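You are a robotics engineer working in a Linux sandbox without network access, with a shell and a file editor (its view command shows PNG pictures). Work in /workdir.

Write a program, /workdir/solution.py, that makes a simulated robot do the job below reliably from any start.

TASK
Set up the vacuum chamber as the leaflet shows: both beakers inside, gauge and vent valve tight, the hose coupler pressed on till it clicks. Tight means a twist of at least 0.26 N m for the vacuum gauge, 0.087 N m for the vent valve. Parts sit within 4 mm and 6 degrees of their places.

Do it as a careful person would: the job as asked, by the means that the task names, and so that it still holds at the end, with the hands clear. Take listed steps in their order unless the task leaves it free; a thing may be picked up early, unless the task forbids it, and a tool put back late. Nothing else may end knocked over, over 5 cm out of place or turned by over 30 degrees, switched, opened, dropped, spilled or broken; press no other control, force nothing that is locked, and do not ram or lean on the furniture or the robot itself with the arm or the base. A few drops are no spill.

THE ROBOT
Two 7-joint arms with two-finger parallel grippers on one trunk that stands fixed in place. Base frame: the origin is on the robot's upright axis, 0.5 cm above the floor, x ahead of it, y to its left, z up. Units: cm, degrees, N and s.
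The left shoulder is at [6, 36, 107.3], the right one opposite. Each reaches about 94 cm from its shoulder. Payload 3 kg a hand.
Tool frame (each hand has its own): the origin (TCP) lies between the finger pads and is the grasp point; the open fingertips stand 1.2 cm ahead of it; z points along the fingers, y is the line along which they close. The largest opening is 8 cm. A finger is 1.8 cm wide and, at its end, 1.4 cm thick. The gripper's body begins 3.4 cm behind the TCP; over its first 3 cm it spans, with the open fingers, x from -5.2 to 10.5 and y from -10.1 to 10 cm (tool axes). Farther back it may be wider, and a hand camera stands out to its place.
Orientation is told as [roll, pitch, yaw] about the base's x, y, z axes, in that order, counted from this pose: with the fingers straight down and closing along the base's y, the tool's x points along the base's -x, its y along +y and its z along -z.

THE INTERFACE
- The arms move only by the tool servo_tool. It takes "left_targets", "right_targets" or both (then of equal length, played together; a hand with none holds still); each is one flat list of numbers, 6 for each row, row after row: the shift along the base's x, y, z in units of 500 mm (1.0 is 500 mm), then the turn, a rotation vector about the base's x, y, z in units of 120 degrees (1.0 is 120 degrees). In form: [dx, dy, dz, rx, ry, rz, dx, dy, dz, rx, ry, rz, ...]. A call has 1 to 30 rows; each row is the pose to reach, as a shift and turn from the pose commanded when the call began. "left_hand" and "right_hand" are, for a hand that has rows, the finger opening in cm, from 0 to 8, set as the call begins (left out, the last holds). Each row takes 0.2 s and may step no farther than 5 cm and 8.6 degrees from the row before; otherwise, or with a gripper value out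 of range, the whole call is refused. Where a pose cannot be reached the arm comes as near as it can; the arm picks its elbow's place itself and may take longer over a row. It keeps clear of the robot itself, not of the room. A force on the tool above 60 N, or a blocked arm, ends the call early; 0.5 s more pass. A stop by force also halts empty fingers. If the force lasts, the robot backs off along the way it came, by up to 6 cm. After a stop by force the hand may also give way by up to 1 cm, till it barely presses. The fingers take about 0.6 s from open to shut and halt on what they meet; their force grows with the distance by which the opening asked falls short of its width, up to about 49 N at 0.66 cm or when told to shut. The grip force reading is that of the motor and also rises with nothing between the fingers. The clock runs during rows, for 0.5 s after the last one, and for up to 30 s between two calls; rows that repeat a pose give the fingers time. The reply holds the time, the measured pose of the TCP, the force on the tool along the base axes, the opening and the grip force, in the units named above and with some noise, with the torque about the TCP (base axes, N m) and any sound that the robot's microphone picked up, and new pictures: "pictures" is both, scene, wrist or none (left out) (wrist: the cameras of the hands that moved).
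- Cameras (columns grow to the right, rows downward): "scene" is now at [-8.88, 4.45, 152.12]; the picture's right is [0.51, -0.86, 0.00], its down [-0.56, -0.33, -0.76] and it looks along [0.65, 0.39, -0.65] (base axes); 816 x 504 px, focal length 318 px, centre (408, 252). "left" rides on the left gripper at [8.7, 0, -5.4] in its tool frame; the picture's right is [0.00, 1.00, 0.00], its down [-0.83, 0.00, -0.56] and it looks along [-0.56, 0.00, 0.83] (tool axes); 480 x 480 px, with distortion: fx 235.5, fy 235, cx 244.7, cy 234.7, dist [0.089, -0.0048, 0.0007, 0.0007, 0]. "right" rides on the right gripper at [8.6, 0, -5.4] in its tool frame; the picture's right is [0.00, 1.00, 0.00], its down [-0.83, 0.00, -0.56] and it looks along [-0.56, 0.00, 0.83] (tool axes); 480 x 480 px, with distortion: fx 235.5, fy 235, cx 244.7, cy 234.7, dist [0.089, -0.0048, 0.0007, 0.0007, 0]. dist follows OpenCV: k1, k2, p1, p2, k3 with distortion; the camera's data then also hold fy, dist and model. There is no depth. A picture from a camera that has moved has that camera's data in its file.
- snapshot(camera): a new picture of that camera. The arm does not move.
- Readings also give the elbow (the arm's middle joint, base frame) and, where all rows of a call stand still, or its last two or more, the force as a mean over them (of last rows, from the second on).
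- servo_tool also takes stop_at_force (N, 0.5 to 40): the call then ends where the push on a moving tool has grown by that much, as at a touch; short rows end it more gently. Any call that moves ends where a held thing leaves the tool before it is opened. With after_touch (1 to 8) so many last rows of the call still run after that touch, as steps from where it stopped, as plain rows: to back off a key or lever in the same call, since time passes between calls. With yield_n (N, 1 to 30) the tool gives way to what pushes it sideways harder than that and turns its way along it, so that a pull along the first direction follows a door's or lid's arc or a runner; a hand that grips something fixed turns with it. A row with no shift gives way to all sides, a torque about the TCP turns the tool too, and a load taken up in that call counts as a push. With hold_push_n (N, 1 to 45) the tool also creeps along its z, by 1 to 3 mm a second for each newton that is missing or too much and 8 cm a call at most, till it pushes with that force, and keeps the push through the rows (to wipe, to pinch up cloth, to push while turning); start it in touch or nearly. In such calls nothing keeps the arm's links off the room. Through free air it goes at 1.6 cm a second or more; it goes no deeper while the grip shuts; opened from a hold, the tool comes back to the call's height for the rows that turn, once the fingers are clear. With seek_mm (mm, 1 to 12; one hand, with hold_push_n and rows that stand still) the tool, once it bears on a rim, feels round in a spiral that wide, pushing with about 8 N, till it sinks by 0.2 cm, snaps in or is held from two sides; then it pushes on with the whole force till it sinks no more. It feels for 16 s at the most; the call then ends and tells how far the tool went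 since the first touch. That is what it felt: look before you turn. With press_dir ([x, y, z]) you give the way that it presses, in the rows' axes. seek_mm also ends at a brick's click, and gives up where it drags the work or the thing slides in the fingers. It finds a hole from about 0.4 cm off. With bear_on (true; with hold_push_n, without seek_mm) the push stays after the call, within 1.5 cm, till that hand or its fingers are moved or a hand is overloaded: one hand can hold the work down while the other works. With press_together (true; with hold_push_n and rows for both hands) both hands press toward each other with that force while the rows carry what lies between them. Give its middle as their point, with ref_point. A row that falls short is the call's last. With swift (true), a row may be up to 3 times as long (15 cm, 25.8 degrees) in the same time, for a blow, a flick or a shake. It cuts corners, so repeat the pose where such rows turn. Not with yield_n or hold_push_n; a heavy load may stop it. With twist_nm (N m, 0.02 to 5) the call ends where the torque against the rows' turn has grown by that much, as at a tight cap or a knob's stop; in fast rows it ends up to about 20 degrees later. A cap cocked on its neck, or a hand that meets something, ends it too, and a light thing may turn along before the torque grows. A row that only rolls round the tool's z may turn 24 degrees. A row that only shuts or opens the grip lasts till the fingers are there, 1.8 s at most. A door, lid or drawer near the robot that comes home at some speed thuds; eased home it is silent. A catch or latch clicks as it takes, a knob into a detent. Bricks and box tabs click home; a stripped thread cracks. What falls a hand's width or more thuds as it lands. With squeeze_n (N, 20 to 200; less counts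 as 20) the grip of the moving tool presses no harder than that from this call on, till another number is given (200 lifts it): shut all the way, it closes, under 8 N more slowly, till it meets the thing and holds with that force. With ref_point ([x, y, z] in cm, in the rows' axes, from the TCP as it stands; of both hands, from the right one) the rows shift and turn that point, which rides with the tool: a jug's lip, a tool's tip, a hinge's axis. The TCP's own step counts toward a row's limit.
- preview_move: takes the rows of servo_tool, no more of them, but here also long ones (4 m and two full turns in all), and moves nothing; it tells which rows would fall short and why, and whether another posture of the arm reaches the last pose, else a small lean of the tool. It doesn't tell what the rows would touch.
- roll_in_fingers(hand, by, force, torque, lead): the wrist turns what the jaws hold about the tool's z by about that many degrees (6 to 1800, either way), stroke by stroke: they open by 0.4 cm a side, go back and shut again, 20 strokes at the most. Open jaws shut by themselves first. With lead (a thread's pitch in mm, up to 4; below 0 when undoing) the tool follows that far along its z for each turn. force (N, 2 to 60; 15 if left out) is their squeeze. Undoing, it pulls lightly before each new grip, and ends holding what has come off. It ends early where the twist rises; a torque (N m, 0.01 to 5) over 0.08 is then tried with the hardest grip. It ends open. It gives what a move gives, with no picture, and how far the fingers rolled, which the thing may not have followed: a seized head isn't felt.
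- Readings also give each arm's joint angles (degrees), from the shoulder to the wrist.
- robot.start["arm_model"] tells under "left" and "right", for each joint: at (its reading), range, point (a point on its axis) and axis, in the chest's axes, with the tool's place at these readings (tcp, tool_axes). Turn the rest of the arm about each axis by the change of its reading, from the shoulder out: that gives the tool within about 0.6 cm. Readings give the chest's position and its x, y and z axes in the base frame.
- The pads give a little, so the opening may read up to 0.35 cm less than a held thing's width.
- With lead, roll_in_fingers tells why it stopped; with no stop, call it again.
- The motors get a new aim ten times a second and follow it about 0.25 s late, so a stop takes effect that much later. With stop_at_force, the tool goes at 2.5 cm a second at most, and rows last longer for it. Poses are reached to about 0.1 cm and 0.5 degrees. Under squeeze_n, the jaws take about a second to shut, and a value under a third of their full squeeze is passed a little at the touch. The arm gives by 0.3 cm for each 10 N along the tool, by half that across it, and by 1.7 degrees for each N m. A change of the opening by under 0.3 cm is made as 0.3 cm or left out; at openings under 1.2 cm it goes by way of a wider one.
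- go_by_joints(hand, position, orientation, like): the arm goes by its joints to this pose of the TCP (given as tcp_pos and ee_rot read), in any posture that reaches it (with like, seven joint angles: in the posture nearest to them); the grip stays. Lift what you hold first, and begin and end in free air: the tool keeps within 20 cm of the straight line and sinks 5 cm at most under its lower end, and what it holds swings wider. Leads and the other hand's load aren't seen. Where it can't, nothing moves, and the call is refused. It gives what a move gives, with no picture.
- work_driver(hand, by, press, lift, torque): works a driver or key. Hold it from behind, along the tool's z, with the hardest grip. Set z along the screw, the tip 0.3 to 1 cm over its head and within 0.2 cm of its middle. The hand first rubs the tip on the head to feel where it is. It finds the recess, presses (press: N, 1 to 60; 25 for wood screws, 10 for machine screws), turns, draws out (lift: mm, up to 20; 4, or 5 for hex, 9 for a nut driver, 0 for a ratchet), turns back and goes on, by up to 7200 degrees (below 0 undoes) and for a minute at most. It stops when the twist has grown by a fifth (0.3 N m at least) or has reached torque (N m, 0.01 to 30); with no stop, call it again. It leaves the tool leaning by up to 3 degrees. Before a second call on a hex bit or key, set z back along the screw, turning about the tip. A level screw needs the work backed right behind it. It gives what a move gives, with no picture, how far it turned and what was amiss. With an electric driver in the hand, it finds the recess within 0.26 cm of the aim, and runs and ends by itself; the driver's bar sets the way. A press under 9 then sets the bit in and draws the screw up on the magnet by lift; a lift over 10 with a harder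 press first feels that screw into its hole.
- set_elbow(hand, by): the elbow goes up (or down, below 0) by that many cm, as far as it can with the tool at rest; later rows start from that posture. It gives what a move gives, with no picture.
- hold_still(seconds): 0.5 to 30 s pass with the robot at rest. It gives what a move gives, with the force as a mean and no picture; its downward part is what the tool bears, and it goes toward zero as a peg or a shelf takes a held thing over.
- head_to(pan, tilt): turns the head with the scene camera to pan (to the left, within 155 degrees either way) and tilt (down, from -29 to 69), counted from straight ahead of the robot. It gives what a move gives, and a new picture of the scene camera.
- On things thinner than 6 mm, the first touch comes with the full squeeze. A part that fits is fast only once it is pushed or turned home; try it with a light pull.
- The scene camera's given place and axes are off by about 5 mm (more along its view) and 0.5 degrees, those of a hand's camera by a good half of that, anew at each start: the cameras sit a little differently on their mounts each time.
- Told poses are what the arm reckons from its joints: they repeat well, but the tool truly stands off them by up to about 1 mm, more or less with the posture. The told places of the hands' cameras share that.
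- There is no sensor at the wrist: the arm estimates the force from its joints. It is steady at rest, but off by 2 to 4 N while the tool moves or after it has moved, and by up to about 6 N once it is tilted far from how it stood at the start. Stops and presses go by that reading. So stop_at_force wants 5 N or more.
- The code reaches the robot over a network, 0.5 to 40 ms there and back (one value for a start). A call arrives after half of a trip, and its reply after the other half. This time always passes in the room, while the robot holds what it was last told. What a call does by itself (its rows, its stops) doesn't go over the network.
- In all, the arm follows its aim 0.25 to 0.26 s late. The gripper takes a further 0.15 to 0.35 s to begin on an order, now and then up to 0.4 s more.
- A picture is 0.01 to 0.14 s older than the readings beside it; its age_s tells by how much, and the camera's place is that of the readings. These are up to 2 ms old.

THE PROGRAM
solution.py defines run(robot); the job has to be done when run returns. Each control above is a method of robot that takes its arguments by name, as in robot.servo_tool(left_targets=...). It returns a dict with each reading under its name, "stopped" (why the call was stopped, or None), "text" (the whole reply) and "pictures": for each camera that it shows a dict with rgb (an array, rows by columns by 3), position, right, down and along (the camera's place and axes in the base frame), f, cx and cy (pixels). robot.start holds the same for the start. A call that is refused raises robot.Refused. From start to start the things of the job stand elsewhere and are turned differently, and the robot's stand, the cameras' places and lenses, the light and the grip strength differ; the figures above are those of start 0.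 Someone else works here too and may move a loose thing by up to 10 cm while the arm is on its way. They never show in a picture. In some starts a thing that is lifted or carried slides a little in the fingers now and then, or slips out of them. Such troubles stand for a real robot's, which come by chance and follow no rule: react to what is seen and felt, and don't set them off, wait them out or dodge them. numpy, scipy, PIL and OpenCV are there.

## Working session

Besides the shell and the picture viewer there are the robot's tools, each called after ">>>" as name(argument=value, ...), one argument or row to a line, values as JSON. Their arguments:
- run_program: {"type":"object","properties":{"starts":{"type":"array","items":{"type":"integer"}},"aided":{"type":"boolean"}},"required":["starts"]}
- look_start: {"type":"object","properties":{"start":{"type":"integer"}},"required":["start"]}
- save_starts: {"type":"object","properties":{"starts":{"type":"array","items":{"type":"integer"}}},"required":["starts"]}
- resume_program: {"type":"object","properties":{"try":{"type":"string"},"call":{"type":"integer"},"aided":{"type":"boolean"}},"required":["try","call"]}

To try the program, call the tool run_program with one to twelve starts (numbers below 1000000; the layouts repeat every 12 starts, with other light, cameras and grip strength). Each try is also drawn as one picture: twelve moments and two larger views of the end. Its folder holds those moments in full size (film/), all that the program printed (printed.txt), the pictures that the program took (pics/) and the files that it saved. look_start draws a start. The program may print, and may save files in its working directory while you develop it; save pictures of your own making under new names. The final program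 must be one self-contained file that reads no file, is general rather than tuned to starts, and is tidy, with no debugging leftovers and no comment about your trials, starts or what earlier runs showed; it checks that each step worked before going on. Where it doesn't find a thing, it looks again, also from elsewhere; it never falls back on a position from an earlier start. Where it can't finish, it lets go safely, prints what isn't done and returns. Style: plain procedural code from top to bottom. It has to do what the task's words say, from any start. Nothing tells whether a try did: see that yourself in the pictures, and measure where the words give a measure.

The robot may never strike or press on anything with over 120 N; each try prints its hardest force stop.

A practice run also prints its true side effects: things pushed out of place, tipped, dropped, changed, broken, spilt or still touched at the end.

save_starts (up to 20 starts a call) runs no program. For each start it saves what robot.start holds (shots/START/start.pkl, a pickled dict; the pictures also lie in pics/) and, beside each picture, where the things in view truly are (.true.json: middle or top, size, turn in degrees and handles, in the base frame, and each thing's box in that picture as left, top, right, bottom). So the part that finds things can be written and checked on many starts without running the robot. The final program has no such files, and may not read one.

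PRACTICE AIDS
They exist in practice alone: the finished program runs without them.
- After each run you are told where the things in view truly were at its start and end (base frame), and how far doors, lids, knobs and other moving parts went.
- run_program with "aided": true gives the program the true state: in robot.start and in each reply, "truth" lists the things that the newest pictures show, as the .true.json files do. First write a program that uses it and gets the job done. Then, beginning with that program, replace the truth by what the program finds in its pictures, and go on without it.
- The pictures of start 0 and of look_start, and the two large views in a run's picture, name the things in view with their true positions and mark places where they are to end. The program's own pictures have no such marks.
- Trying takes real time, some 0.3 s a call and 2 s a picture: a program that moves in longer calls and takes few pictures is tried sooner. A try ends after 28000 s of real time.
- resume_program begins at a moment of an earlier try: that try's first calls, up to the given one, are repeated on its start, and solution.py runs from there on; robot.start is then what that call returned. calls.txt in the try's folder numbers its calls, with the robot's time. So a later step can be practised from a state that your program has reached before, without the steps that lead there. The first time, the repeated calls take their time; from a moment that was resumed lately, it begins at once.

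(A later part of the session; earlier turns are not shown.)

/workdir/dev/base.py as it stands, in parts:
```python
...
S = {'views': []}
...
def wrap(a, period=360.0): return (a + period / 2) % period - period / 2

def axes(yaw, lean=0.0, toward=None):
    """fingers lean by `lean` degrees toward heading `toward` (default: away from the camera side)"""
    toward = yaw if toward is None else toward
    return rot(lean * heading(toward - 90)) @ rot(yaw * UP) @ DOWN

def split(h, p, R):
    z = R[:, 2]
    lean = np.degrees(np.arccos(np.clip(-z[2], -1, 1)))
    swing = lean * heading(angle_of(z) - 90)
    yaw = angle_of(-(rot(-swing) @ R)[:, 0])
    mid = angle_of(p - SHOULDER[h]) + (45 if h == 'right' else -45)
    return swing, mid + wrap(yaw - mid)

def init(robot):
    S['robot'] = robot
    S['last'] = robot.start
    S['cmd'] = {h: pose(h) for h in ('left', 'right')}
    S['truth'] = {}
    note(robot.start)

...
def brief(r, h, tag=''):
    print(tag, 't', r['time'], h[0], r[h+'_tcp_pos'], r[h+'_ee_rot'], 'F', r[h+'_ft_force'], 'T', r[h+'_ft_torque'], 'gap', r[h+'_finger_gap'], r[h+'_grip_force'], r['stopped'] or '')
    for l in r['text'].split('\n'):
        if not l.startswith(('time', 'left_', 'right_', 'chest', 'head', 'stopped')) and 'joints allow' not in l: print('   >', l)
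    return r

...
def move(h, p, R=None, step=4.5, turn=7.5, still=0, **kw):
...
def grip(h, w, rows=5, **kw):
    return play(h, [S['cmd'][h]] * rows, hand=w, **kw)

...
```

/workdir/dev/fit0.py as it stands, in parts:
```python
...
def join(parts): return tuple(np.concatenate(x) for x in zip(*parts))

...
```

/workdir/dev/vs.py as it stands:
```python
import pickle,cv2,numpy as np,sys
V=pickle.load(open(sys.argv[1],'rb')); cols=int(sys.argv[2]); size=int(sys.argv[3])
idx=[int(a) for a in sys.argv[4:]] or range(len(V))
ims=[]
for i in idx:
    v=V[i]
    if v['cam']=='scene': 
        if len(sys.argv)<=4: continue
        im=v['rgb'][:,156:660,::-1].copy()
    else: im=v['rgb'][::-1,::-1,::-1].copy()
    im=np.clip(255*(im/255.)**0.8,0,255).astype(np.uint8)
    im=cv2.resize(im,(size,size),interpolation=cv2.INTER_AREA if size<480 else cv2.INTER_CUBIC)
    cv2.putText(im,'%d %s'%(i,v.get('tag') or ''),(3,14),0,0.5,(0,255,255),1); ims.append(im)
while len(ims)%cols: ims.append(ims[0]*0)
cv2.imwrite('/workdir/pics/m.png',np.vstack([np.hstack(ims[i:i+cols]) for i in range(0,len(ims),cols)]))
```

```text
truly, at the start (base frame, cm): vacuum pot middle [86.4, -1.4, 79.3], turned -98.0 degrees; cup carrier middle [65.8, 22.8, 78.5], turned -100.0 degrees; silicone beaker middle [71.6, 4.9, 78.1], turned 20.0 degrees; silicone beaker middle [84.7, 18.3, 78.1], turned 56.0 degrees; rim gasket middle [72.3, 44.4, 74.8], turned 1.0 degrees; chamber lid middle [64.8, -10.6, 77.0], turned -88.0 degrees; vacuum gauge middle [61.8, -37.0, 75.1], turned -159.0 degrees; vent valve middle [55.9, -29.5, 75.5], turned -126.0 degrees; hose coupler middle [67.7, -42.6, 78.0], turned -89.0 degrees; fittings holder middle [66.9, -35.8, 75.8], turned -88.0 degrees
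truly, at the end (base frame, cm): vacuum pot middle [86.4, -1.4, 79.3], turned -98.0 degrees; cup carrier middle [65.8, 22.8, 78.5], turned -100.0 degrees; silicone beaker middle [71.6, 4.9, 78.1], turned 20.0 degrees; silicone beaker middle [84.7, 18.3, 78.1], turned 56.0 degrees; rim gasket middle [72.3, 44.4, 74.8], turned 1.0 degrees; chamber lid middle [64.8, -10.6, 77.0], turned -88.0 degrees; vacuum gauge middle [61.8, -37.0, 75.1], turned -159.0 degrees; vent valve middle [55.9, -29.5, 75.5], turned -126.0 degrees; hose coupler middle [67.7, -42.6, 78.0], turned -89.0 degrees
4.9, 78.1], 'size': [5.2, 4.9, 8.0], 'yaw': 20.0, 'tilt': 0, 'foot_top_z': [74.0, 82.1]}, {'name': 'silicone beaker', 'centre': [84.7, 18.3, 78.1], 'size': [5.2, 4.9, 8.0], 'yaw': 56.0, 'tilt': 0, 'foot_top_z': [74.0, 82.1]}, {'name': 'rim gasket', 'centre': [72.3, 44.4, 74.8], 'size': [18.6, 18.6, 1.6], 'yaw': 1.0, 'tilt': 0, 'foot_top_z': [74.0, 75.6]}, {'name': 'chamber lid', 'centre': [64.8, -10.6, 77.0], 'size': [19.2, 19.2, 6.0], 'yaw': -88.0, 'tilt': 0, 'foot_top_z': [74.0, 80.0]}, {'name': 'vacuum gauge', 'centre': [61.8, -37.0, 75.1], 'size': [5.0, 2.2, 7.3], 'yaw': -159.0, 'tilt': 90, 'foot_top_z': [74.0, 76.2]}, {'name': 'vent valve', 'centre': [55.9, -29.5, 75.5], 'size': [3.0, 3.0, 4.8], 'yaw': -126.0, 'tilt': 90, 'foot_top_z': [74.0, 77.0]}, {'name': 'hose coupler', 'centre': [67.7, -42.6, 78.0], 'size': [2.1, 3.3, 4.0], 'yaw': -89.0, 'tilt': 0, 'foot_top_z': [76.0, 80.0]}], 'pictures': {}}
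{'stopped': None, 'text': 'right hand would fall short: row 1, 2 (row 1: the arm is stretched; short by 40.1 cm and 0.0 degrees; no clear posture reaches the last pose from here)', 'right hand would fall short': 'row 1, 2 (row 1: the arm is stretched; short by 40.1 cm and 0.0 degrees; no clear posture reaches the last pose from here)', 'truth': [{'name': 'vacuum pot', 'centre': [86.4, -1.4, 79.3], 'size': [17.2, 17.2, 10.5], 'yaw': -98.0, 'tilt': 0, 'foot_top_z': [74.0, 84.5]}, {'name': 'cup carrier', 'centre': [65.8, 22.8, 78.5], 'size': [15.9, 15.9, 9.0], 'yaw': -100.0, 'tilt': 0, 'foot_top_z': [74.0, 83.1]}, {'name': 'silicone beaker', 'centre': [71.6, 4.9, 78.1], 'size': [5.2, 4.9, 8.0], 'yaw': 20.0, 'tilt': 0, 'foot_top_z': [74.0, 82.1]}, {'name': 'silicone beaker', 'centre': [84.7, 18.3, 78.1], 'size': [5.2, 4.9, 8.0], 'yaw': 56.0, 'tilt': 0, 'foot_top_z': [74.0, 82.1]}, {'name': 'rim gasket', 'centre': [72.3, 44.4, 74.8], 'size': [18.6, 18.6, 1.6], 'yaw': 1.0, 'tilt': 0, 'foot_top_z': [74.0, 75.6]}, {'name': 'chamber lid', 'centre': [64.8, -10.6, 77.0], 'size': [19.2, 19.2, 6.0], 'yaw': -88.0, 'tilt': 0, 'foot_top_z': [74.0, 80.0]}, {'name': 'vacuum gauge', 'centre': [61.8, -37.0, 75.1], 'size': [5.0, 2.2, 7.3], 'yaw': -159.0, 'tilt': 90, 'foot_top_z': [74.0, 76.2]}, {'name': 'vent valve', 'centre': [55.9, -29.5, 75.5], 'size': [3.0, 3.0, 4.8], 'yaw': -126.0, 'tilt': 90, 'foot_top_z': [74.0, 77.0]}, {'name': 'hose coupler', 'centre': [67.7, -42.6, 78.0], 'size': [2.1, 3.3, 4.0], 'yaw': -89.0, 'tilt': 0, 'foot_top_z': [76.0, 80.0]}], 'pictures': {}}

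start 43: the program ran to its end; ended at 58 s after 25 calls; force stops 0; side effects: none; picture: runs/013_start43/film.png
truly, at the start (base frame, cm): vacuum pot middle [84.3, 12.4, 79.6], turned 1.0 degrees; cup carrier middle [62.2, 13.6, 78.8], turned 163.0 degrees; silicone beaker middle [82.9, 27.6, 78.3], turned -54.0 degrees; silicone beaker middle [81.4, 48.7, 78.3], turned -37.0 degrees; rim gasket middle [62.6, 40.1, 75.1], turned -77.0 degrees; chamber lid middle [67.0, -13.6, 77.3], turned -84.0 degrees; vacuum gauge middle [71.3, -47.6, 75.4], turned -154.0 degrees; vent valve middle [63.1, -32.9, 75.8], turned 66.0 degrees; hose coupler middle [71.8, -39.8, 78.3], turned -89.0 degrees; fittings holder middle [71.1, -33.0, 76.1], turned -89.0 degrees; vacuum hose middle [96.5, -25.4, 75.6]
truly, at the end (base frame, cm): vacuum pot middle [84.3, 12.4, 79.6], turned 1.0 degrees; cup carrier middle [62.2, 13.6, 78.8], turned 163.0 degrees; silicone beaker middle [82.9, 27.6, 78.3], turned -54.0 degrees; silicone beaker middle [81.4, 48.7, 78.3], turned -37.0 degrees; rim gasket middle [62.6, 40.1, 75.1], turned -77.0 degrees; chamber lid middle [67.0, -13.6, 77.3], turned -84.0 degrees; vacuum gauge middle [71.3, -47.6, 75.4], turned -154.0 degrees; vent valve middle [63.1, -32.9, 75.8], turned 66.0 degrees; hose coupler middle [71.8, -39.8, 78.3], turned -89.0 degrees; fittings holder middle [71.1, -33.0, 76.1], turned -89.0 degrees
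 'size': [18.6, 18.6, 1.6], 'yaw': -77.0, 'tilt': 0, 'foot_top_z': [74.3, 75.9]}, {'name': 'chamber lid', 'centre': [67.0, -13.6, 77.3], 'size': [19.2, 19.2, 6.0], 'yaw': -84.0, 'tilt': 0, 'foot_top_z': [74.3, 80.3]}, {'name': 'vacuum gauge', 'centre': [71.3, -47.6, 75.4], 'size': [5.0, 2.2, 7.3], 'yaw': -154.0, 'tilt': 90, 'foot_top_z': [74.3, 76.5]}, {'name': 'vent valve', 'centre': [63.1, -32.9, 75.8], 'size': [3.0, 3.0, 4.8], 'yaw': 66.0, 'tilt': 90, 'foot_top_z': [74.3, 77.3]}, {'name': 'hose coupler', 'centre': [71.8, -39.8, 78.3], 'size': [2.1, 3.3, 4.0], 'yaw': -89.0, 'tilt': 0, 'foot_top_z': [76.3, 80.3]}, {'name': 'fittings holder', 'centre': [71.1, -33.0, 76.1], 'size': [16.4, 4.8, 3.6], 'yaw': -89.0, 'tilt': 0, 'foot_top_z': [74.3, 77.9]}], 'pictures': {}}
{'stopped': None, 'text': 'right hand would fall short: row 1, 2 (row 1: the arm is stretched; short by 40.1 cm and 0.0 degrees; no clear posture reaches the last pose from here)', 'right hand would fall short': 'row 1, 2 (row 1: the arm is stretched; short by 40.1 cm and 0.0 degrees; no clear posture reaches the last pose from here)', 'truth': [{'name': 'vacuum pot', 'centre': [84.3, 12.4, 79.6], 'size': [17.2, 17.2, 10.5], 'yaw': 1.0, 'tilt': 0, 'foot_top_z': [74.3, 84.8]}, {'name': 'cup carrier', 'centre': [62.2, 13.6, 78.8], 'size': [15.9, 15.9, 9.0], 'yaw': 163.0, 'tilt': 0, 'foot_top_z': [74.3, 83.3]}, {'name': 'silicone beaker', 'centre': [82.9, 27.6, 78.3], 'size': [5.2, 4.9, 8.0], 'yaw': -54.0, 'tilt': 0, 'foot_top_z': [74.3, 82.3]}, {'name': 'silicone beaker', 'centre': [81.4, 48.7, 78.3], 'size': [5.2, 4.9, 8.0], 'yaw': -37.0, 'tilt': 0, 'foot_top_z': [74.3, 82.3]}, {'name': 'rim gasket', 'centre': [62.6, 40.1, 75.1], 'size': [18.6, 18.6, 1.6], 'yaw': -77.0, 'tilt': 0, 'foot_top_z': [74.3, 75.9]},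 {'name': 'chamber lid', 'centre': [67.0, -13.6, 77.3], 'size': [19.2, 19.2, 6.0], 'yaw': -84.0, 'tilt': 0, 'foot_top_z': [74.3, 80.3]}, {'name': 'vacuum gauge', 'centre': [71.3, -47.6, 75.4], 'size': [5.0, 2.2, 7.3], 'yaw': -154.0, 'tilt': 90, 'foot_top_z': [74.3, 76.5]}, {'name': 'vent valve', 'centre': [63.1, -32.9, 75.8], 'size': [3.0, 3.0, 4.8], 'yaw': 66.0, 'tilt': 90, 'foot_top_z': [74.3, 77.3]}, {'name': 'hose coupler', 'centre': [71.8, -39.8, 78.3], 'size': [2.1, 3.3, 4.0], 'yaw': -89.0, 'tilt': 0, 'foot_top_z': [76.3, 80.3]}, {'name': 'fittings holder', 'centre': [71.1, -33.0, 76.1], 'size': [16.4, 4.8, 3.6], 'yaw': -89.0, 'tilt': 0, 'foot_top_z': [74.3, 77.9]}], 'pictures': {}}

start 32: the program ran to its end; ended at 59 s after 25 calls; force stops 0; side effects: none; picture: runs/013_start32/film.png
truly, at the start (base frame, cm): vacuum pot middle [85.2, 28.2, 78.5], turned 14.0 degrees; cup carrier middle [63.6, 29.8, 77.8], turned -96.0 degrees; silicone beaker middle [89.3, 46.2, 77.3], turned -96.0 degrees; silicone beaker middle [81.5, 49.7, 77.3], turned -174.0 degrees; rim gasket middle [64.3, 55.9, 74.1], turned 109.0 degrees; chamber lid middle [75.0, 2.5, 76.3], turned -84.0 degrees; vacuum gauge middle [58.1, -22.7, 74.4], turned 4.0 degrees; vent valve middle [60.1, -14.1, 74.8], turned 29.0 degrees; hose coupler middle [70.9, -27.4, 77.3], turned -88.0 degrees; fittings holder middle [70.1, -20.6, 75.1], turned -88.0 degrees
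truly, at the end (base frame, cm): vacuum pot middle [85.2, 28.2, 78.5], turned 14.0 degrees; cup carrier middle [63.6, 29.8, 77.8], turned -96.0 degrees; silicone beaker middle [89.3, 46.2, 77.3], turned -96.0 degrees; silicone beaker middle [81.5, 49.7, 77.3], turned -174.0 degrees; rim gasket middle [64.3, 55.9, 74.1], turned 109.0 degrees; chamber lid middle [75.0, 2.5, 76.3], turned -84.0 degrees; vacuum gauge middle [58.1, -22.7, 74.4], turned 4.0 degrees; vent valve middle [60.1, -14.1, 74.8], turned 29.0 degrees; hose coupler middle [70.9, -27.4, 77.3], turned -88.0 degrees; fittings holder middle [70.1, -20.6, 75.1], turned -88.0 degrees
, 74.1], 'size': [18.6, 18.6, 1.6], 'yaw': 109.0, 'tilt': 0, 'foot_top_z': [73.3, 74.9]}, {'name': 'chamber lid', 'centre': [75.0, 2.5, 76.3], 'size': [19.2, 19.2, 6.0], 'yaw': -84.0, 'tilt': 0, 'foot_top_z': [73.3, 79.3]}, {'name': 'vacuum gauge', 'centre': [58.1, -22.7, 74.4], 'size': [5.0, 2.2, 7.3], 'yaw': 4.0, 'tilt': 90, 'foot_top_z': [73.3, 75.5]}, {'name': 'vent valve', 'centre': [60.1, -14.1, 74.8], 'size': [3.0, 3.0, 4.8], 'yaw': 29.0, 'tilt': 90, 'foot_top_z': [73.3, 76.3]}, {'name': 'hose coupler', 'centre': [70.9, -27.4, 77.3], 'size': [2.1, 3.3, 4.0], 'yaw': -88.0, 'tilt': 0, 'foot_top_z': [75.3, 79.3]}, {'name': 'fittings holder', 'centre': [70.1, -20.6, 75.1], 'size': [16.4, 4.8, 3.6], 'yaw': -88.0, 'tilt': 0, 'foot_top_z': [73.3, 76.9]}], 'pictures': {}}
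{'stopped': None, 'text': 'right hand would fall short: row 1, 2 (row 1: the arm is stretched; short by 40.3 cm and 0.0 degrees; no clear posture reaches the last pose from here)', 'right hand would fall short': 'row 1, 2 (row 1: the arm is stretched; short by 40.3 cm and 0.0 degrees; no clear posture reaches the last pose from here)', 'truth': [{'name': 'vacuum pot', 'centre': [85.2, 28.2, 78.5], 'size': [17.2, 17.2, 10.5], 'yaw': 14.0, 'tilt': 0, 'foot_top_z': [73.3, 83.8]}, {'name': 'cup carrier', 'centre': [63.6, 29.8, 77.8], 'size': [15.9, 15.9, 9.0], 'yaw': -96.0, 'tilt': 0, 'foot_top_z': [73.3, 82.3]}, {'name': 'silicone beaker', 'centre': [89.3, 46.2, 77.3], 'size': [5.2, 4.9, 8.0], 'yaw': -96.0, 'tilt': 0, 'foot_top_z': [73.3, 81.3]}, {'name': 'silicone beaker', 'centre': [81.5, 49.7, 77.3], 'size': [5.2, 4.9, 8.0], 'yaw': -174.0, 'tilt': 0, 'foot_top_z': [73.3, 81.3]}, {'name': 'rim gasket', 'centre': [64.3, 55.9, 74.1], 'size': [18.6, 18.6, 1.6], 'yaw': 109.0, 'tilt': 0, 'foot_top_z': [73.3, 74.9]}, {'name': 'chamber lid', 'centre': [75.0, 2.5, 76.3], 'size': [19.2, 19.2, 6.0], 'yaw': -84.0, 'tilt': 0, 'foot_top_z': [73.3, 79.3]}, {'name': 'vacuum gauge', 'centre': [58.1, -22.7, 74.4], 'size': [5.0, 2.2, 7.3], 'yaw': 4.0, 'tilt': 90, 'foot_top_z': [73.3, 75.5]}, {'name': 'vent valve', 'centre': [60.1, -14.1, 74.8], 'size': [3.0, 3.0, 4.8], 'yaw': 29.0, 'tilt': 90, 'foot_top_z': [73.3, 76.3]}, {'name': 'hose coupler', 'centre': [70.9, -27.4, 77.3], 'size': [2.1, 3.3, 4.0], 'yaw': -88.0, 'tilt': 0, 'foot_top_z': [75.3, 79.3]}, {'name': 'fittings holder', 'centre': [70.1, -20.6, 75.1], 'size': [16.4, 4.8, 3.6], 'yaw': -88.0, 'tilt': 0, 'foot_top_z': [73.3, 76.9]}], 'pictures': {}}

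start 33: the program ran to its end; ended at 59 s after 25 calls; force stops 0; side effects: none; picture: runs/013_start33/film.png
truly, at the start (base frame, cm): vacuum pot middle [84.6, -2.1, 78.3], turned -87.0 degrees; cup carrier middle [64.8, 15.4, 77.6], turned -98.0 degrees; silicone beaker middle [62.3, 1.0, 77.1], turned 105.0 degrees; silicone beaker middle [81.7, 14.1, 77.1], turned 118.0 degrees; rim gasket middle [79.9, 36.5, 73.9], turned 97.0 degrees; chamber lid middle [61.6, -17.1, 76.1], turned -94.0 degrees; vacuum gauge middle [53.4, -32.2, 74.2], turned -14.0 degrees; vent valve middle [61.7, -54.4, 74.6], turned 85.0 degrees; hose coupler middle [59.7, -47.6, 77.1], turned -100.0 degrees; fittings holder middle [60.3, -40.8, 74.9], turned -100.0 degrees
truly, at the end (base frame, cm): vacuum pot middle [84.6, -2.1, 78.3], turned -87.0 degrees; cup carrier middle [64.8, 15.4, 77.6], turned -98.0 degrees; silicone beaker middle [62.3, 1.0, 77.1], turned 105.0 degrees; silicone beaker middle [81.7, 14.1, 77.1], turned 118.0 degrees; rim gasket middle [79.9, 36.5, 73.9], turned 97.0 degrees; chamber lid middle [61.6, -17.1, 76.1], turned -94.0 degrees; vacuum gauge middle [53.4, -32.2, 74.2], turned -14.0 degrees; vent valve middle [61.7, -54.4, 74.6], turned 85.0 degrees; hose coupler middle [59.7, -47.6, 77.1], turned -100.0 degrees
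.0, 77.1], 'size': [5.2, 4.9, 8.0], 'yaw': 105.0, 'tilt': 0, 'foot_top_z': [73.1, 81.1]}, {'name': 'silicone beaker', 'centre': [81.7, 14.1, 77.1], 'size': [5.2, 4.9, 8.0], 'yaw': 118.0, 'tilt': 0, 'foot_top_z': [73.1, 81.1]}, {'name': 'rim gasket', 'centre': [79.9, 36.5, 73.9], 'size': [18.6, 18.6, 1.6], 'yaw': 97.0, 'tilt': 0, 'foot_top_z': [73.1, 74.7]}, {'name': 'chamber lid', 'centre': [61.6, -17.1, 76.1], 'size': [19.2, 19.2, 6.0], 'yaw': -94.0, 'tilt': 0, 'foot_top_z': [73.1, 79.1]}, {'name': 'vacuum gauge', 'centre': [53.4, -32.2, 74.2], 'size': [5.0, 2.2, 7.3], 'yaw': -14.0, 'tilt': 90, 'foot_top_z': [73.1, 75.3]}, {'name': 'vent valve', 'centre': [61.7, -54.4, 74.6], 'size': [3.0, 3.0, 4.8], 'yaw': 85.0, 'tilt': 90, 'foot_top_z': [73.1, 76.1]}, {'name': 'hose coupler', 'centre': [59.7, -47.6, 77.1], 'size': [2.1, 3.3, 4.0], 'yaw': -100.0, 'tilt': 0, 'foot_top_z': [75.1, 79.1]}], 'pictures': {}}
{'stopped': None, 'text': 'right hand would fall short: row 1, 2 (row 1: the arm is stretched; short by 40.0 cm and 0.0 degrees; no clear posture reaches the last pose from here)', 'right hand would fall short': 'row 1, 2 (row 1: the arm is stretched; short by 40.0 cm and 0.0 degrees; no clear posture reaches the last pose from here)', 'truth': [{'name': 'vacuum pot', 'centre': [84.6, -2.1, 78.3], 'size': [17.2, 17.2, 10.5], 'yaw': -87.0, 'tilt': 0, 'foot_top_z': [73.1, 83.6]}, {'name': 'cup carrier', 'centre': [64.8, 15.4, 77.6], 'size': [15.9, 15.9, 9.0], 'yaw': -98.0, 'tilt': 0, 'foot_top_z': [73.1, 82.1]}, {'name': 'silicone beaker', 'centre': [62.3, 1.0, 77.1], 'size': [5.2, 4.9, 8.0], 'yaw': 105.0, 'tilt': 0, 'foot_top_z': [73.1, 81.1]}, {'name': 'silicone beaker', 'centre': [81.7, 14.1, 77.1], 'size': [5.2, 4.9, 8.0], 'yaw': 118.0, 'tilt': 0, 'foot_top_z': [73.1,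 81.1]}, {'name': 'rim gasket', 'centre': [79.9, 36.5, 73.9], 'size': [18.6, 18.6, 1.6], 'yaw': 97.0, 'tilt': 0, 'foot_top_z': [73.1, 74.7]}, {'name': 'chamber lid', 'centre': [61.6, -17.1, 76.1], 'size': [19.2, 19.2, 6.0], 'yaw': -94.0, 'tilt': 0, 'foot_top_z': [73.1, 79.1]}, {'name': 'vacuum gauge', 'centre': [53.4, -32.2, 74.2], 'size': [5.0, 2.2, 7.3], 'yaw': -14.0, 'tilt': 90, 'foot_top_z': [73.1, 75.3]}, {'name': 'vent valve', 'centre': [61.7, -54.4, 74.6], 'size': [3.0, 3.0, 4.8], 'yaw': 85.0, 'tilt': 90, 'foot_top_z': [73.1, 76.1]}, {'name': 'hose coupler', 'centre': [59.7, -47.6, 77.1], 'size': [2.1, 3.3, 4.0], 'yaw': -100.0, 'tilt': 0, 'foot_top_z': [75.1, 79.1]}], 'pictures': {}}

start 34: the program ran to its end; ended at 58 s after 25 calls; force stops 0; side effects: none; picture: runs/013_start34/film.png
truly, at the start (base frame, cm): vacuum pot middle [79.3, 33.0, 79.7], turned -49.0 degrees; cup carrier middle [54.9, 41.6, 79.0], turned -74.0 degrees; silicone beaker middle [68.0, 49.0, 78.5], turned -55.0 degrees; silicone beaker middle [81.3, 50.6, 78.5], turned -15.0 degrees; rim gasket middle [55.2, 69.8, 75.3], turned 62.0 degrees; chamber lid middle [62.7, 8.4, 77.5], turned -77.0 degrees; vacuum gauge middle [81.1, 15.3, 75.6], turned -159.0 degrees; vent valve middle [73.3, -21.2, 76.0], turned 172.0 degrees; hose coupler middle [71.3, -16.4, 78.5], turned -78.0 degrees; fittings holder middle [69.3, -9.9, 76.3], turned -78.0 degrees
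truly, at the end (base frame, cm): vacuum pot middle [79.3, 33.0, 79.7], turned -49.0 degrees; cup carrier middle [54.9, 41.6, 79.0], turned -74.0 degrees; silicone beaker middle [68.0, 49.0, 78.5], turned -55.0 degrees; silicone beaker middle [81.3, 50.6, 78.5], turned -15.0 degrees; rim gasket middle [55.2, 69.8, 75.3], turned 62.0 degrees; chamber lid middle [62.7, 8.4, 77.5], turned -77.0 degrees; vacuum gauge middle [81.1, 15.3, 75.6], turned -159.0 degrees; vent valve middle [73.3, -21.2, 76.0], turned 172.0 degrees; hose coupler middle [71.3, -16.4, 78.5], turned -78.0 degrees; fittings holder middle [69.3, -9.9, 76.3], turned -78.0 degrees; vacuum hose middle [93.6, 2.6, 75.8]
oot_top_z': [74.5, 76.7]}, {'name': 'vent valve', 'centre': [73.3, -21.2, 76.0], 'size': [3.0, 3.0, 4.8], 'yaw': 172.0, 'tilt': 90, 'foot_top_z': [74.5, 77.5]}, {'name': 'hose coupler', 'centre': [71.3, -16.4, 78.5], 'size': [2.1, 3.3, 4.0], 'yaw': -78.0, 'tilt': 0, 'foot_top_z': [76.5, 80.5]}, {'name': 'fittings holder', 'centre': [69.3, -9.9, 76.3], 'size': [16.4, 4.8, 3.6], 'yaw': -78.0, 'tilt': 0, 'foot_top_z': [74.5, 78.1]}, {'name': 'vacuum hose', 'centre': [93.6, 2.6, 75.8], 'corners': [[72.7, -16.1, 79.6], [109.8, 9.3, 77.5], [103.8, 18.9, 74.9], [72.7, -16.1, 79.6]], 'top_z': 79.7}], 'pictures': {}}
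{'stopped': None, 'text': 'right hand would fall short: row 1, 2 (row 1: the arm is stretched; short by 40.1 cm and 0.0 degrees; no clear posture reaches the last pose from here)', 'right hand would fall short': 'row 1, 2 (row 1: the arm is stretched; short by 40.1 cm and 0.0 degrees; no clear posture reaches the last pose from here)', 'truth': [{'name': 'vacuum pot', 'centre': [79.3, 33.0, 79.7], 'size': [17.2, 17.2, 10.5], 'yaw': -49.0, 'tilt': 0, 'foot_top_z': [74.5, 85.0]}, {'name': 'cup carrier', 'centre': [54.9, 41.6, 79.0], 'size': [15.9, 15.9, 9.0], 'yaw': -74.0, 'tilt': 0, 'foot_top_z': [74.5, 83.5]}, {'name': 'silicone beaker', 'centre': [68.0, 49.0, 78.5], 'size': [5.2, 4.9, 8.0], 'yaw': -55.0, 'tilt': 0, 'foot_top_z': [74.5, 82.5]}, {'name': 'silicone beaker', 'centre': [81.3, 50.6, 78.5], 'size': [5.2, 4.9, 8.0], 'yaw': -15.0, 'tilt': 0, 'foot_top_z': [74.5, 82.5]}, {'name': 'rim gasket', 'centre': [55.2, 69.8, 75.3], 'size': [18.6, 18.6, 1.6], 'yaw': 62.0, 'tilt': 0, 'foot_top_z': [74.5, 76.1]}, {'name': 'chamber lid', 'centre': [62.7, 8.4, 77.5], 'size': [19.2, 19.2, 6.0], 'yaw': -77.0, 'tilt': 0, 'foot_top_z': [74.5, 80.5]}, {'name': 'vacuum gauge', 'centre': [81.1, 15.3, 75.6], 'size': [5.0, 2.2, 7.3], 'yaw': -159.0, 'tilt': 90, 'foot_top_z': [74.5, 76.7]}, {'name': 'vent valve', 'centre': [73.3, -21.2, 76.0], 'size': [3.0, 3.0, 4.8], 'yaw': 172.0, 'tilt': 90, 'foot_top_z': [74.5, 77.5]}, {'name': 'hose coupler', 'centre': [71.3, -16.4, 78.5], 'size': [2.1, 3.3, 4.0], 'yaw': -78.0, 'tilt': 0, 'foot_top_z': [76.5, 80.5]}, {'name': 'fittings holder', 'centre': [69.3, -9.9, 76.3], 'size': [16.4, 4.8, 3.6], 'yaw': -78.0, 'tilt': 0, 'foot_top_z': [74.5, 78.1]}, {'name': 'vacuum hose', 'centre': [93.6, 2.6, 75.8], 'corners': [[72.7, -16.1, 79.6], [109.8, 9.3,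 77.5], [103.8, 18.9, 74.9], [72.7, -16.1, 79.6]], 'top_z': 79.7}], 'pictures': {}}

start 35: the program ran to its end; ended at 58 s after 25 calls; force stops 0; side effects: none; picture: runs/013_start35/film.png
truly, at the start (base frame, cm): vacuum pot middle [85.6, 8.5, 80.0], turned 179.0 degrees; cup carrier middle [60.6, 22.8, 79.3], turned 80.0 degrees; silicone beaker middle [84.0, 55.3, 78.8], turned -88.0 degrees; silicone beaker middle [83.6, 26.3, 78.8], turned -115.0 degrees; rim gasket middle [61.4, 53.7, 75.6], turned 115.0 degrees; chamber lid middle [64.4, -2.5, 77.8], turned -86.0 degrees; vacuum gauge middle [75.2, -41.3, 75.9], turned -124.0 degrees; vent valve middle [58.5, -29.0, 76.3], turned -48.0 degrees; hose coupler middle [68.5, -37.1, 78.8], turned -82.0 degrees; fittings holder middle [67.0, -30.4, 76.6], turned -82.0 degrees; vacuum hose middle [93.6, -24.7, 76.0]
truly, at the end (base frame, cm): vacuum pot middle [85.6, 8.5, 80.0], turned 179.0 degrees; cup carrier middle [60.6, 22.8, 79.3], turned 80.0 degrees; silicone beaker middle [84.0, 55.3, 78.8], turned -88.0 degrees; silicone beaker middle [83.6, 26.3, 78.8], turned -115.0 degrees; rim gasket middle [61.4, 53.7, 75.6], turned 115.0 degrees; chamber lid middle [64.4, -2.5, 77.8], turned -86.0 degrees; vacuum gauge middle [75.2, -41.3, 75.9], turned -124.0 degrees; vent valve middle [58.5, -29.0, 76.3], turned -48.0 degrees; hose coupler middle [68.5, -37.1, 78.8], turned -82.0 degrees; fittings holder middle [67.0, -30.4, 76.6], turned -82.0 degrees
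'size': [18.6, 18.6, 1.6], 'yaw': 115.0, 'tilt': 0, 'foot_top_z': [74.8, 76.4]}, {'name': 'chamber lid', 'centre': [64.4, -2.5, 77.8], 'size': [19.2, 19.2, 6.0], 'yaw': -86.0, 'tilt': 0, 'foot_top_z': [74.8, 80.8]}, {'name': 'vacuum gauge', 'centre': [75.2, -41.3, 75.9], 'size': [5.0, 2.2, 7.3], 'yaw': -124.0, 'tilt': 90, 'foot_top_z': [74.8, 77.0]}, {'name': 'vent valve', 'centre': [58.5, -29.0, 76.3], 'size': [3.0, 3.0, 4.8], 'yaw': -48.0, 'tilt': 90, 'foot_top_z': [74.8, 77.8]}, {'name': 'hose coupler', 'centre': [68.5, -37.1, 78.8], 'size': [2.1, 3.3, 4.0], 'yaw': -82.0, 'tilt': 0, 'foot_top_z': [76.8, 80.8]}, {'name': 'fittings holder', 'centre': [67.0, -30.4, 76.6], 'size': [16.4, 4.8, 3.6], 'yaw': -82.0, 'tilt': 0, 'foot_top_z': [74.8, 78.4]}], 'pictures': {}}
{'stopped': None, 'text': 'right hand would fall short: row 1, 2 (row 1: the arm is stretched; short by 40.1 cm and 0.0 degrees; no clear posture reaches the last pose from here)', 'right hand would fall short': 'row 1, 2 (row 1: the arm is stretched; short by 40.1 cm and 0.0 degrees; no clear posture reaches the last pose from here)', 'truth': [{'name': 'vacuum pot', 'centre': [85.6, 8.5, 80.0], 'size': [17.2, 17.2, 10.5], 'yaw': 179.0, 'tilt': 0, 'foot_top_z': [74.8, 85.3]}, {'name': 'cup carrier', 'centre': [60.6, 22.8, 79.3], 'size': [15.9, 15.9, 9.0], 'yaw': 80.0, 'tilt': 0, 'foot_top_z': [74.8, 83.8]}, {'name': 'silicone beaker', 'centre': [84.0, 55.3, 78.8], 'size': [5.2, 4.9, 8.0], 'yaw': -88.0, 'tilt': 0, 'foot_top_z': [74.8, 82.8]}, {'name': 'silicone beaker', 'centre': [83.6, 26.3, 78.8], 'size': [5.2, 4.9, 8.0], 'yaw': -115.0, 'tilt': 0, 'foot_top_z': [74.8, 82.8]}, {'name': 'rim gasket', 'centre': [61.4, 53.7, 75.6], 'size': [18.6, 18.6, 1.6], 'yaw': 115.0, 'tilt': 0, 'foot_top_z': [74.8, 76.4]},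 {'name': 'chamber lid', 'centre': [64.4, -2.5, 77.8], 'size': [19.2, 19.2, 6.0], 'yaw': -86.0, 'tilt': 0, 'foot_top_z': [74.8, 80.8]}, {'name': 'vacuum gauge', 'centre': [75.2, -41.3, 75.9], 'size': [5.0, 2.2, 7.3], 'yaw': -124.0, 'tilt': 90, 'foot_top_z': [74.8, 77.0]}, {'name': 'vent valve', 'centre': [58.5, -29.0, 76.3], 'size': [3.0, 3.0, 4.8], 'yaw': -48.0, 'tilt': 90, 'foot_top_z': [74.8, 77.8]}, {'name': 'hose coupler', 'centre': [68.5, -37.1, 78.8], 'size': [2.1, 3.3, 4.0], 'yaw': -82.0, 'tilt': 0, 'foot_top_z': [76.8, 80.8]}, {'name': 'fittings holder', 'centre': [67.0, -30.4, 76.6], 'size': [16.4, 4.8, 3.6], 'yaw': -82.0, 'tilt': 0, 'foot_top_z': [74.8, 78.4]}], 'pictures': {}}
```

```bash
cd /workdir; cut -c1-260 runs/013_start33/printed.txt | sed "s/'truth.*//" | awk 'NR<=60'; cd dev; python3 vs.py ../runs/013_start33/views.pkl 5 300 $(seq 3 17)
```

```text
l20 t 6.3 l [65.1, 56.25, 106.53] [-0.3, 17.9, 20.1] F [-0.5, 0.4, -2.5] T [-0.06, -0.12, 0.02] gap 8.0 0.0 
[-11.6, 26.3, -9.6, 80.6, 4.3, 91.3, -1.4] [26.59, 41.71, 132.02]
l0 t 8.8 l [56.05, 31.99, 93.18] [0.2, -14.9, -0.1] F [-2.4, 0.0, 0.9] T [0.04, -0.24, 0.2] gap 8.0 0.0 
[2.6, 0.8, 1.7, 146.5, -4.2, 17.9, 8.1] [14.69, 35.31, 138.78]
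l75 t 12.3 l [64.34, 21.75, 94.01] [0.1, 5.0, 75.0] F [-0.7, 2.1, -1.1] T [-0.18, -0.13, 0.05] gap 8.0 0.0 
[12.1, 18.0, 0.6, 114.8, 6.5, 47.6, 83.3] [23.19, 32.2, 134.81]
l0 t 15.8 l [64.74, 36.07, 106.49] [0.1, 17.8, 0.1] F [0.6, -1.2, -0.4] T [0.27, 0.01, -0.02] gap 8.0 0.1 
[-2.5, 18.6, 2.9, 92.0, -0.8, 87.3, 0.7] [23.89, 36.4, 134.61]
l-85 t 19.6 l [65.45, 34.46, 94.01] [0.0, 4.8, -85.0] F [0.0, 0.7, 0.8] T [0.03, 0.01, 0.18] gap 8.0 0.0 
[-8.2, 17.6, 11.2, 115.8, -10.9, 48.1, -75.2] [23.3, 36.9, 135.01]
l-160 t 23.3 l [65.7, 29.2, 96.87] [0.0, 30.0, -160.1] F [1.5, 1.5, -1.4] T [-0.15, 0.13, 0.16] gap 8.0 0.1 
[-6.4, 9.9, 11.5, 129.9, -48.7, 18.6, -111.9] [19.49, 35.92, 137.0]
l-20 t 29.7 l [65.15, 15.76, 106.52] [0.0, 17.9, -20.0] F [0.7, 0.6, -1.2] T [0.11, 0.0, 0.04] gap 8.0 0.1 
[10.6, 26.6, 10.8, 80.4, -4.5, 91.4, 1.7] [26.7, 30.49, 131.91]
r20 t 35.0 r [65.19, -42.22, 106.57] [-0.1, 17.6, -20.0] F [1.4, 2.1, -0.6] T [-0.25, 0.0, 0.13] gap 8.0 0.1 
[-0.4, 19.7, -8.1, 90.5, 6.1, 87.4, 10.3] [24.3, -37.29, 134.31]
r0 t 37.6 r [56.06, -17.96, 93.2] [0.0, -15.2, -0.2] F [-0.3, 0.8, 2.4] T [-0.2, -0.01, -0.11] gap 8.0 0.1 
[16.7, 5.2, 2.9, 140.0, -14.9, 21.2, 33.0] [16.5, -32.41, 137.99]
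r75 t 41.1 r [64.35, -7.76, 94.07] [-0.1, 5.1, -74.7] F [0.3, 0.5, 2.1] T [-0.02, 0.12, -0.05] gap 8.0 0.0 
[24.2, 24.9, 0.6, 104.3, 6.3, 50.3, 95.5] [24.89, -27.39, 132.5]
r0 t 44.6 r [64.86, -22.05, 106.53] [0.2, 18.1, -0.2] F [0.7, 1.6, -1.0] T [-0.17, 0.1, -0.1] gap 8.0 0.1 
[7.1, 21.9, 6.0, 87.3, 2.0, 88.6, 12.8] [25.1, -32.81, 133.61]
r-85 t 48.3 r [65.4, -20.47, 94.1] [-0.2, 5.2, 85.0] F [-0.5, 0.9, 0.0] T [0.1, -0.14, 0.03] gap 8.0 0.1 
[2.2, 21.2, 14.6, 110.2, -12.9, 51.6, -60.9] [24.8, -33.21, 133.92]
r-160 t 52.0 r [65.71, -15.18, 96.95] [-0.2, 29.9, 159.9] F [-0.2, -0.2, 2.4] T [0.02, 0.08, 0.08] gap 8.0 0.0 
[5.3, 15.2, 15.6, 120.9, -50.1, 29.8, -99.2] [21.7, -32.3, 135.69]
r-20 t 58.5 r [65.15, -1.77, 106.53] [-0.1, 18.1, 20.2] F [-1.3, 1.3, -1.7] T [-0.27, -0.19, 0.06] gap 8.0 0.0 
[23.3, 42.0, 10.5, 55.4, -3.5, 100.8, 11.9] [30.4, -23.89, 125.3]
{'stopped': None, 'text': 'right hand would fall short: row 1 (row 1: the arm is stretched; short by 2.3 cm and 0.0 degrees; no clear posture reaches the last pose from here; it does with the tool turned by [26.0, -13.0, -7.0] degrees about the base axes)', 'r
{'stopped': None, 'text': 'right hand would fall short: row 1, 2 (row 1: the arm is stretched; short by 2.3 cm and 0.0 degrees; no clear posture reaches the last pose from here)', 'right hand would fall short': 'row 1, 2 (row 1: the arm is stretched; short by 
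{'stopped': None, 'text': 'every row is in reach', 'every row is in reach': '', 
{'stopped': None, 'text': 'right hand would fall short: row 2, 3 (row 2: joint 7 at its end (1 is at the shoulder); short by 0.0 cm and 20.0 degrees; another posture of the arm reaches the last pose)', 'right hand would fall short': 'row 2, 3 (row 2: joint 7 a
{'stopped': None, 'text': 'right hand would fall short: row 1 (row 1: the arm is stretched; short by 0.2 cm and 76.0 degrees; no clear posture reaches the last pose from here)', 'right hand would fall short': 'row 1 (row 1: the arm is stretched; short by 0.2 c
{'stopped': None, 'text': 'right hand would fall short: row 1, 2 (row 1: the arm is stretched; short by 40.0 cm and 0.0 degrees; no clear posture reaches the last pose from here)', 'right hand would fall short': 'row 1, 2 (row 1: the arm is stretched; short by
```

View /workdir/pics/m.png

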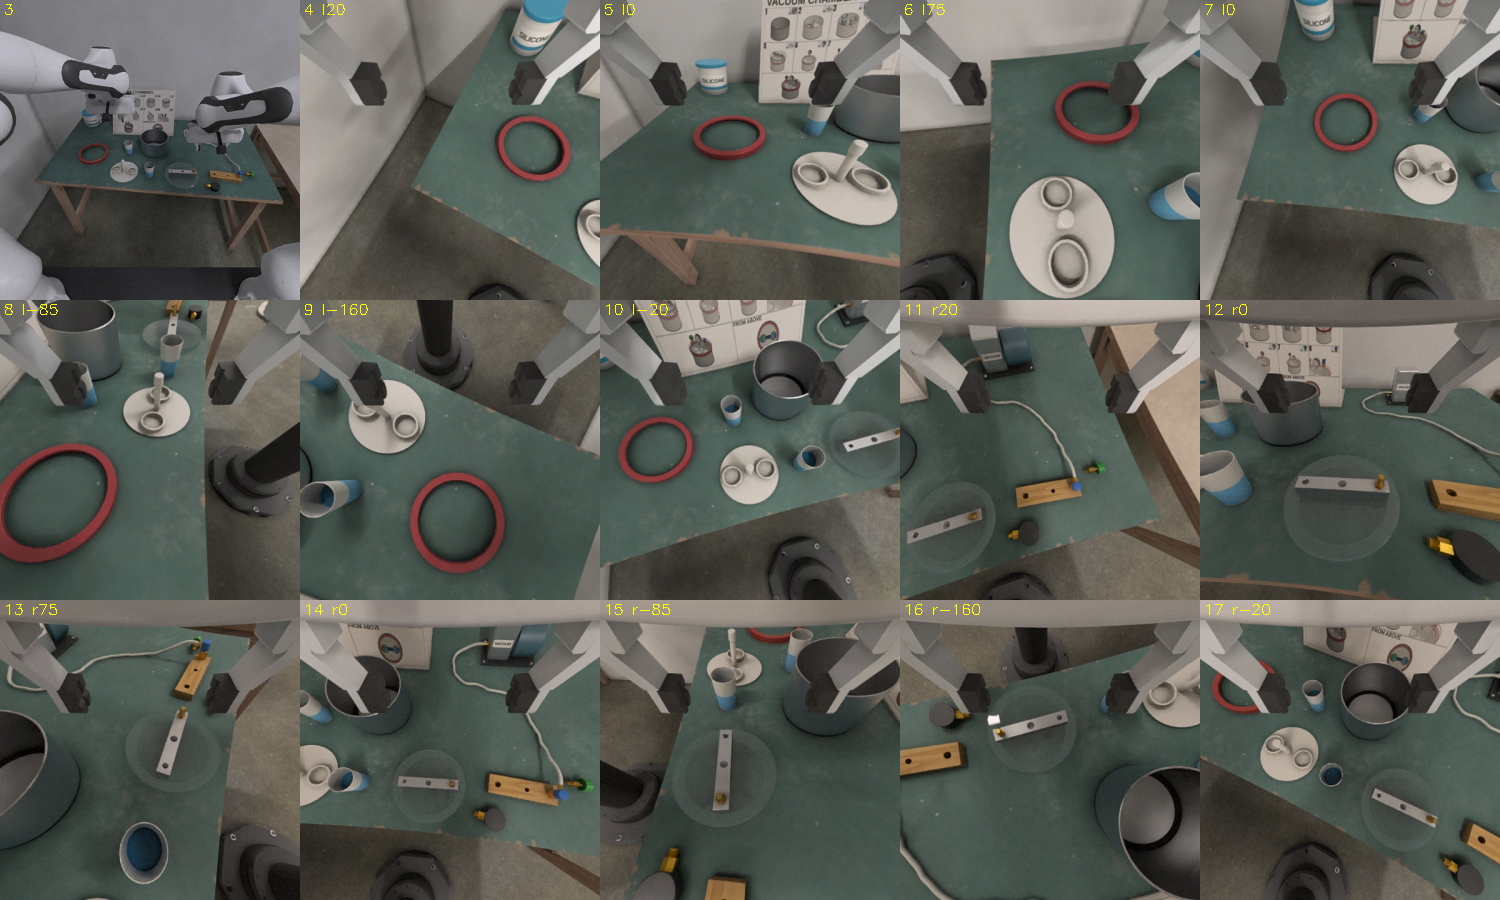

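```bash
cd /workdir/dev; tail -n 22 ../runs/010_start7/printed.txt | cut -c1-220; grep -n -i roll ../runs/010_start7/calls.txt | cut -c1-200; python3 -c "
import pickle
d=pickle.load(open('../shots/7/start.pkl','rb'))
for j in d['arm_model']['left']['joints'] if 'joints' in d['arm_model']['left'] else d['arm_model']['left']: print(j)
print({k:v for k,v in d['arm_model']['left'].items() if k!='joints'}); print([k for k in d])
"
cat > e11.py <<'EOF'
h='right'
def B(r,t=''): return brief(r,h,t)
def run(robot):
    init(robot)
    t=S['truth']; T=74.3
    v=np.array([71.85,-10.45,81.75])
    yaw=-146+180
    move(h,v+[0,0,12],axes(yaw),hand=4.2); move(h,v+[0,0,2]); move(h,v,step=.5,still=1,stop_at_force=10)
    B(grip(h,0,rows=8,squeeze_n=200),'grip')
    v=v-[0,0,1.0]
    B(move(h,v,step=.3,still=2),'press')
    out=[]
    for i in range(26):
        r=move(h,v,axes(yaw-1.5*(i+1)),still=2)
        out.append('%.1f:%.2f'%(yaw-r['right_ee_rot'][2],r['right_ft_torque'][2])+(' HEARD '+r['text'].split('heard')[1][:20] if 'heard' in r['text'] else ''))
    print(' '.join(out)); B(r)
    move(h,v+[0,0,1]); grip(h,4.2); move(h,v+[0,0,12])
EOF
cat base.py e11.py > ../solution.py
```

```text
30:-0.01/83.47/3/0.2 60:-0.07/83.46/4/0.3 90:0.04/83.44/4/0.3 120:0.05/83.39/3/0.1 150:-0.04/83.36/4/0.4
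(81.1, -108.0) (77.3, -84.0)
180:0.09/83.52/6/0.0 210:-0.06/83.52/6/0.2 240:-0.02/83.50/6/0.0 270:-0.12/83.49/6/0.3 300:0.03/83.48/6/0.2 330:-0.05/83.45/8/0.1
(81.0, 71.0) (77.3, -84.0)
360:0.20/83.33/5/0.2 390:-0.04/83.33/3/0.3 420:0.02/83.31/4/0.2 450:0.09/83.33/4/0.1 480:-0.20/83.29/2/0.3 510:-0.14/83.27/3/0.2
(81.0, -109.0) (77.3, -84.0)
540:0.02/83.35/5/0.3 570:0.12/83.31/7/0.1 600:-0.07/83.32/6/0.1 630:-0.18/83.31/3/0.3 660:0.03/83.27/4/0.5 690:-0.06/83.27/3/0.3
(80.9, 72.0) (77.3, -83.0)
720:0.23/83.26/6/0.1 750:0.11/83.26/5/0.3 780:-0.02/83.23/3/0.5 810:-0.03/83.23/2/0.2(-49.0, -80.0) 818:0.15/83.22/2/0.4(-56.0, -80.0) 826:0.20/83.22/2/0.4(-64.0, -80.0) 834:0.18/83.20/2/0.3(-72.0, -80.0) 842:0.06/83.19/
(80.8, -97.0) (77.3, -80.0)
866:0.03/83.25/18/0.2(-105.0, -77.0) 874:0.00/83.23/17/0.4(-112.0, -77.0) 882:-0.17/83.23/18/0.3(-120.0, -77.0) 890:-0.14/83.23/19/0.4(-128.0, -77.0) 898:-0.02/83.22/19/0.2(-136.0, -77.0) 906:0.11/83.22/18/0.2(-145.0, -7
(81.2, 87.0) (77.7, -146.0)
at
range
point
axis
slides
tcp
tool_axes
{'at': [8.42, 13.6, 4.87, 107.13, -1.33, 59.36, 13.81], 'range': [[-164.0, 164.0], [-99.0, 99.0], [-164.0, 164.0], [6.0, 174.0], [-164.0, 164.0], [-33.0, 179.0], [-209.0, 119.0]], 'point': [[6.0, 36.0, 0.0], [6.0, 36.0, 0.0], [13.35, 34.91, 30.71], [21.15, 33.05, 28.78], [57.35, 24.34, 16.28], [57.35, 24.34, 16.28], [65.89, 22.23, 5.58]], 'axis': [[0.0, 0.0, -1.0], [0.1464, 0.9892, 0.0], [-0.2327, 0.0344, -0.9719], [0.2275, 0.9736, -0.02], [-0.8351, 0.2056, 0.5102], [0.239, 0.971, 0.0], [0.0007, -0.0001, 1.0]], 'slides': [False, False, False, False, False, False, False], 'tcp': [65.88, 22.24, -4.42], 'tool_axes': [[-1.0, 0.0002, 0.0007], [0.0002, 1.0, 0.0001], [-0.0007, 0.0001, -1.0]]}
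['stopped', 'text', 'time', 'left_tcp_pos', 'left_ee_rot', 'left_ft_force', 'left_ft_torque', 'left_finger_gap', 'left_grip_force', 'left_joint angles', 'left_elbow', 'right_tcp_pos', 'right_ee_rot', 'right_ft_force', 'right_ft_torque', 'right_finger_gap', 'right_grip_force', 'right_joint angles', 'right_elbow', 'chest position', 'chest axes', 'head pan, tilt', 'pictures', 'arm_model']
```

>>> resume_program(
  try="010_start7",
  call=177,
  aided=true,
)

```text
start 7: the program ran to its end; ended at 326 s after 34 calls; force stops 0; side effects: none; picture: runs/014_start7/film.png
truly, at the start (base frame, cm): vacuum pot middle [84.3, 12.4, 79.6], turned 1.0 degrees; cup carrier middle [62.2, 13.6, 78.8], turned 163.0 degrees; silicone beaker middle [82.9, 27.6, 78.3], turned -54.0 degrees; silicone beaker middle [81.4, 48.7, 78.3], turned -37.0 degrees; rim gasket middle [62.6, 40.1, 75.1], turned -77.0 degrees; chamber lid middle [67.0, -13.6, 77.3], turned -84.0 degrees; vacuum gauge middle [71.3, -47.6, 75.4], turned -154.0 degrees; vent valve middle [63.1, -32.9, 75.8], turned 66.0 degrees; hose coupler middle [71.8, -39.8, 78.3], turned -89.0 degrees; fittings holder middle [71.1, -33.0, 76.1], turned -89.0 degrees; leaflet middle [105.9, 27.6, 88.1], turned -88.0 degrees; vacuum hose middle [96.5, -25.4, 75.6]
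truly, at the end (base frame, cm): vacuum pot middle [84.3, 12.4, 79.6], turned 1.0 degrees; cup carrier middle [62.2, 13.6, 78.8], turned 163.0 degrees; silicone beaker middle [82.9, 27.6, 78.3], turned -54.0 degrees; silicone beaker middle [81.4, 48.7, 78.3], turned -37.0 degrees; rim gasket middle [62.6, 40.1, 75.1], turned -77.0 degrees; chamber lid middle [66.9, -13.7, 77.3], turned -146.0 degrees; vacuum gauge middle [66.9, -13.7, 80.8], turned 88.0 degrees; vent valve middle [71.9, -10.4, 79.7], turned 7.0 degrees; hose coupler middle [71.9, -39.8, 78.3], turned -88.0 degrees; fittings holder middle [71.2, -33.1, 76.1], turned -88.0 degrees; vacuum hose middle [96.6, -25.4, 75.6]
grip t 291.5 r [71.92, -10.43, 81.77] [0.2, 0.1, 34.2] F [0.7, -0.5, 0.0] T [-0.21, 0.28, -0.13] gap 2.84 64.3 
press t 293.2 r [71.92, -10.42, 81.76] [0.2, 0.0, 34.2] F [-7.8, -4.3, 18.5] T [-0.26, 0.43, -0.14] gap 2.84 64.1 
1.4:-0.11 2.8:-0.12 4.1:-0.07 5.8:-0.08 7.3:-0.13 8.8:-0.14 10.1:-0.19 11.9:-0.14 13.2:-0.14 14.5:-0.11 16.2:-0.04 17.8:-0.09 19.1:-0.04 20.8:-0.07 22.3:-0.01 23.5:-0.02 25.2:-0.01 26.7:-0.01 28.1:-0.03 29.9:0.08 31.2:0.07 32.6:0.09 34.0:0.05 35.7:0.09 37.2:0.20 38.8:0.22
 t 322.6 r [71.94, -10.38, 81.72] [0.2, -0.4, -4.8] F [-4.0, -4.2, 16.7] T [0.08, 0.27, 0.22] gap 2.8 63.5
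```

```bash
cd /workdir/dev; cat > e11.py <<'EOF'
h='right'
def B(r,t=''): return brief(r,h,t)
def sweep(v,y0,steps,d,base,name):
    out=[]
    for i in range(steps):
        y=y0+d*(i+1)
        r=move(h,v,axes(y),still=2)
        out.append('%d:%.2f/%.1f/%d'%(base-d*(i+1),r['right_ft_torque'][2],wrap(r['right_ee_rot'][2]-y),S['truth'][name]['yaw'])+(' HEARD '+r['text'].split('heard')[1][:20] if 'heard' in r['text'] else ''))
    print(' '.join(out), S['truth']['chamber lid']['yaw'])
def run(robot):
    init(robot)
    t=S['truth']; T=74.3
    v=np.array([71.9,-10.43,81.75])
    yaw=-146+180
    move(h,v+[0,0,12],axes(yaw-40),hand=4.2); move(h,v+[0,0,2],pictures='wrist'); move(h,v,step=.5,still=1,stop_at_force=10)
    grip(h,0,rows=8,squeeze_n=200)
    w=v-[0,0,1.0]
    move(h,w,step=.3,still=2)
    sweep(w,yaw-40,8,10,0,'vent valve')
    sweep(w,yaw+40,10,-8,-80,'vent valve')
    for k in range(3):
        move(h,v,still=1); grip(h,3.8); move(h,v,axes(yaw+40)); grip(h,0,rows=8); move(h,w,step=.3,still=2)
        sweep(w,yaw+40,16,-5,80*k,'vent valve')
    move(h,v); grip(h,4.2); move(h,v+[0,0,12])
EOF
cat base.py e11.py > ../solution.py
```

```text
(no output)
```

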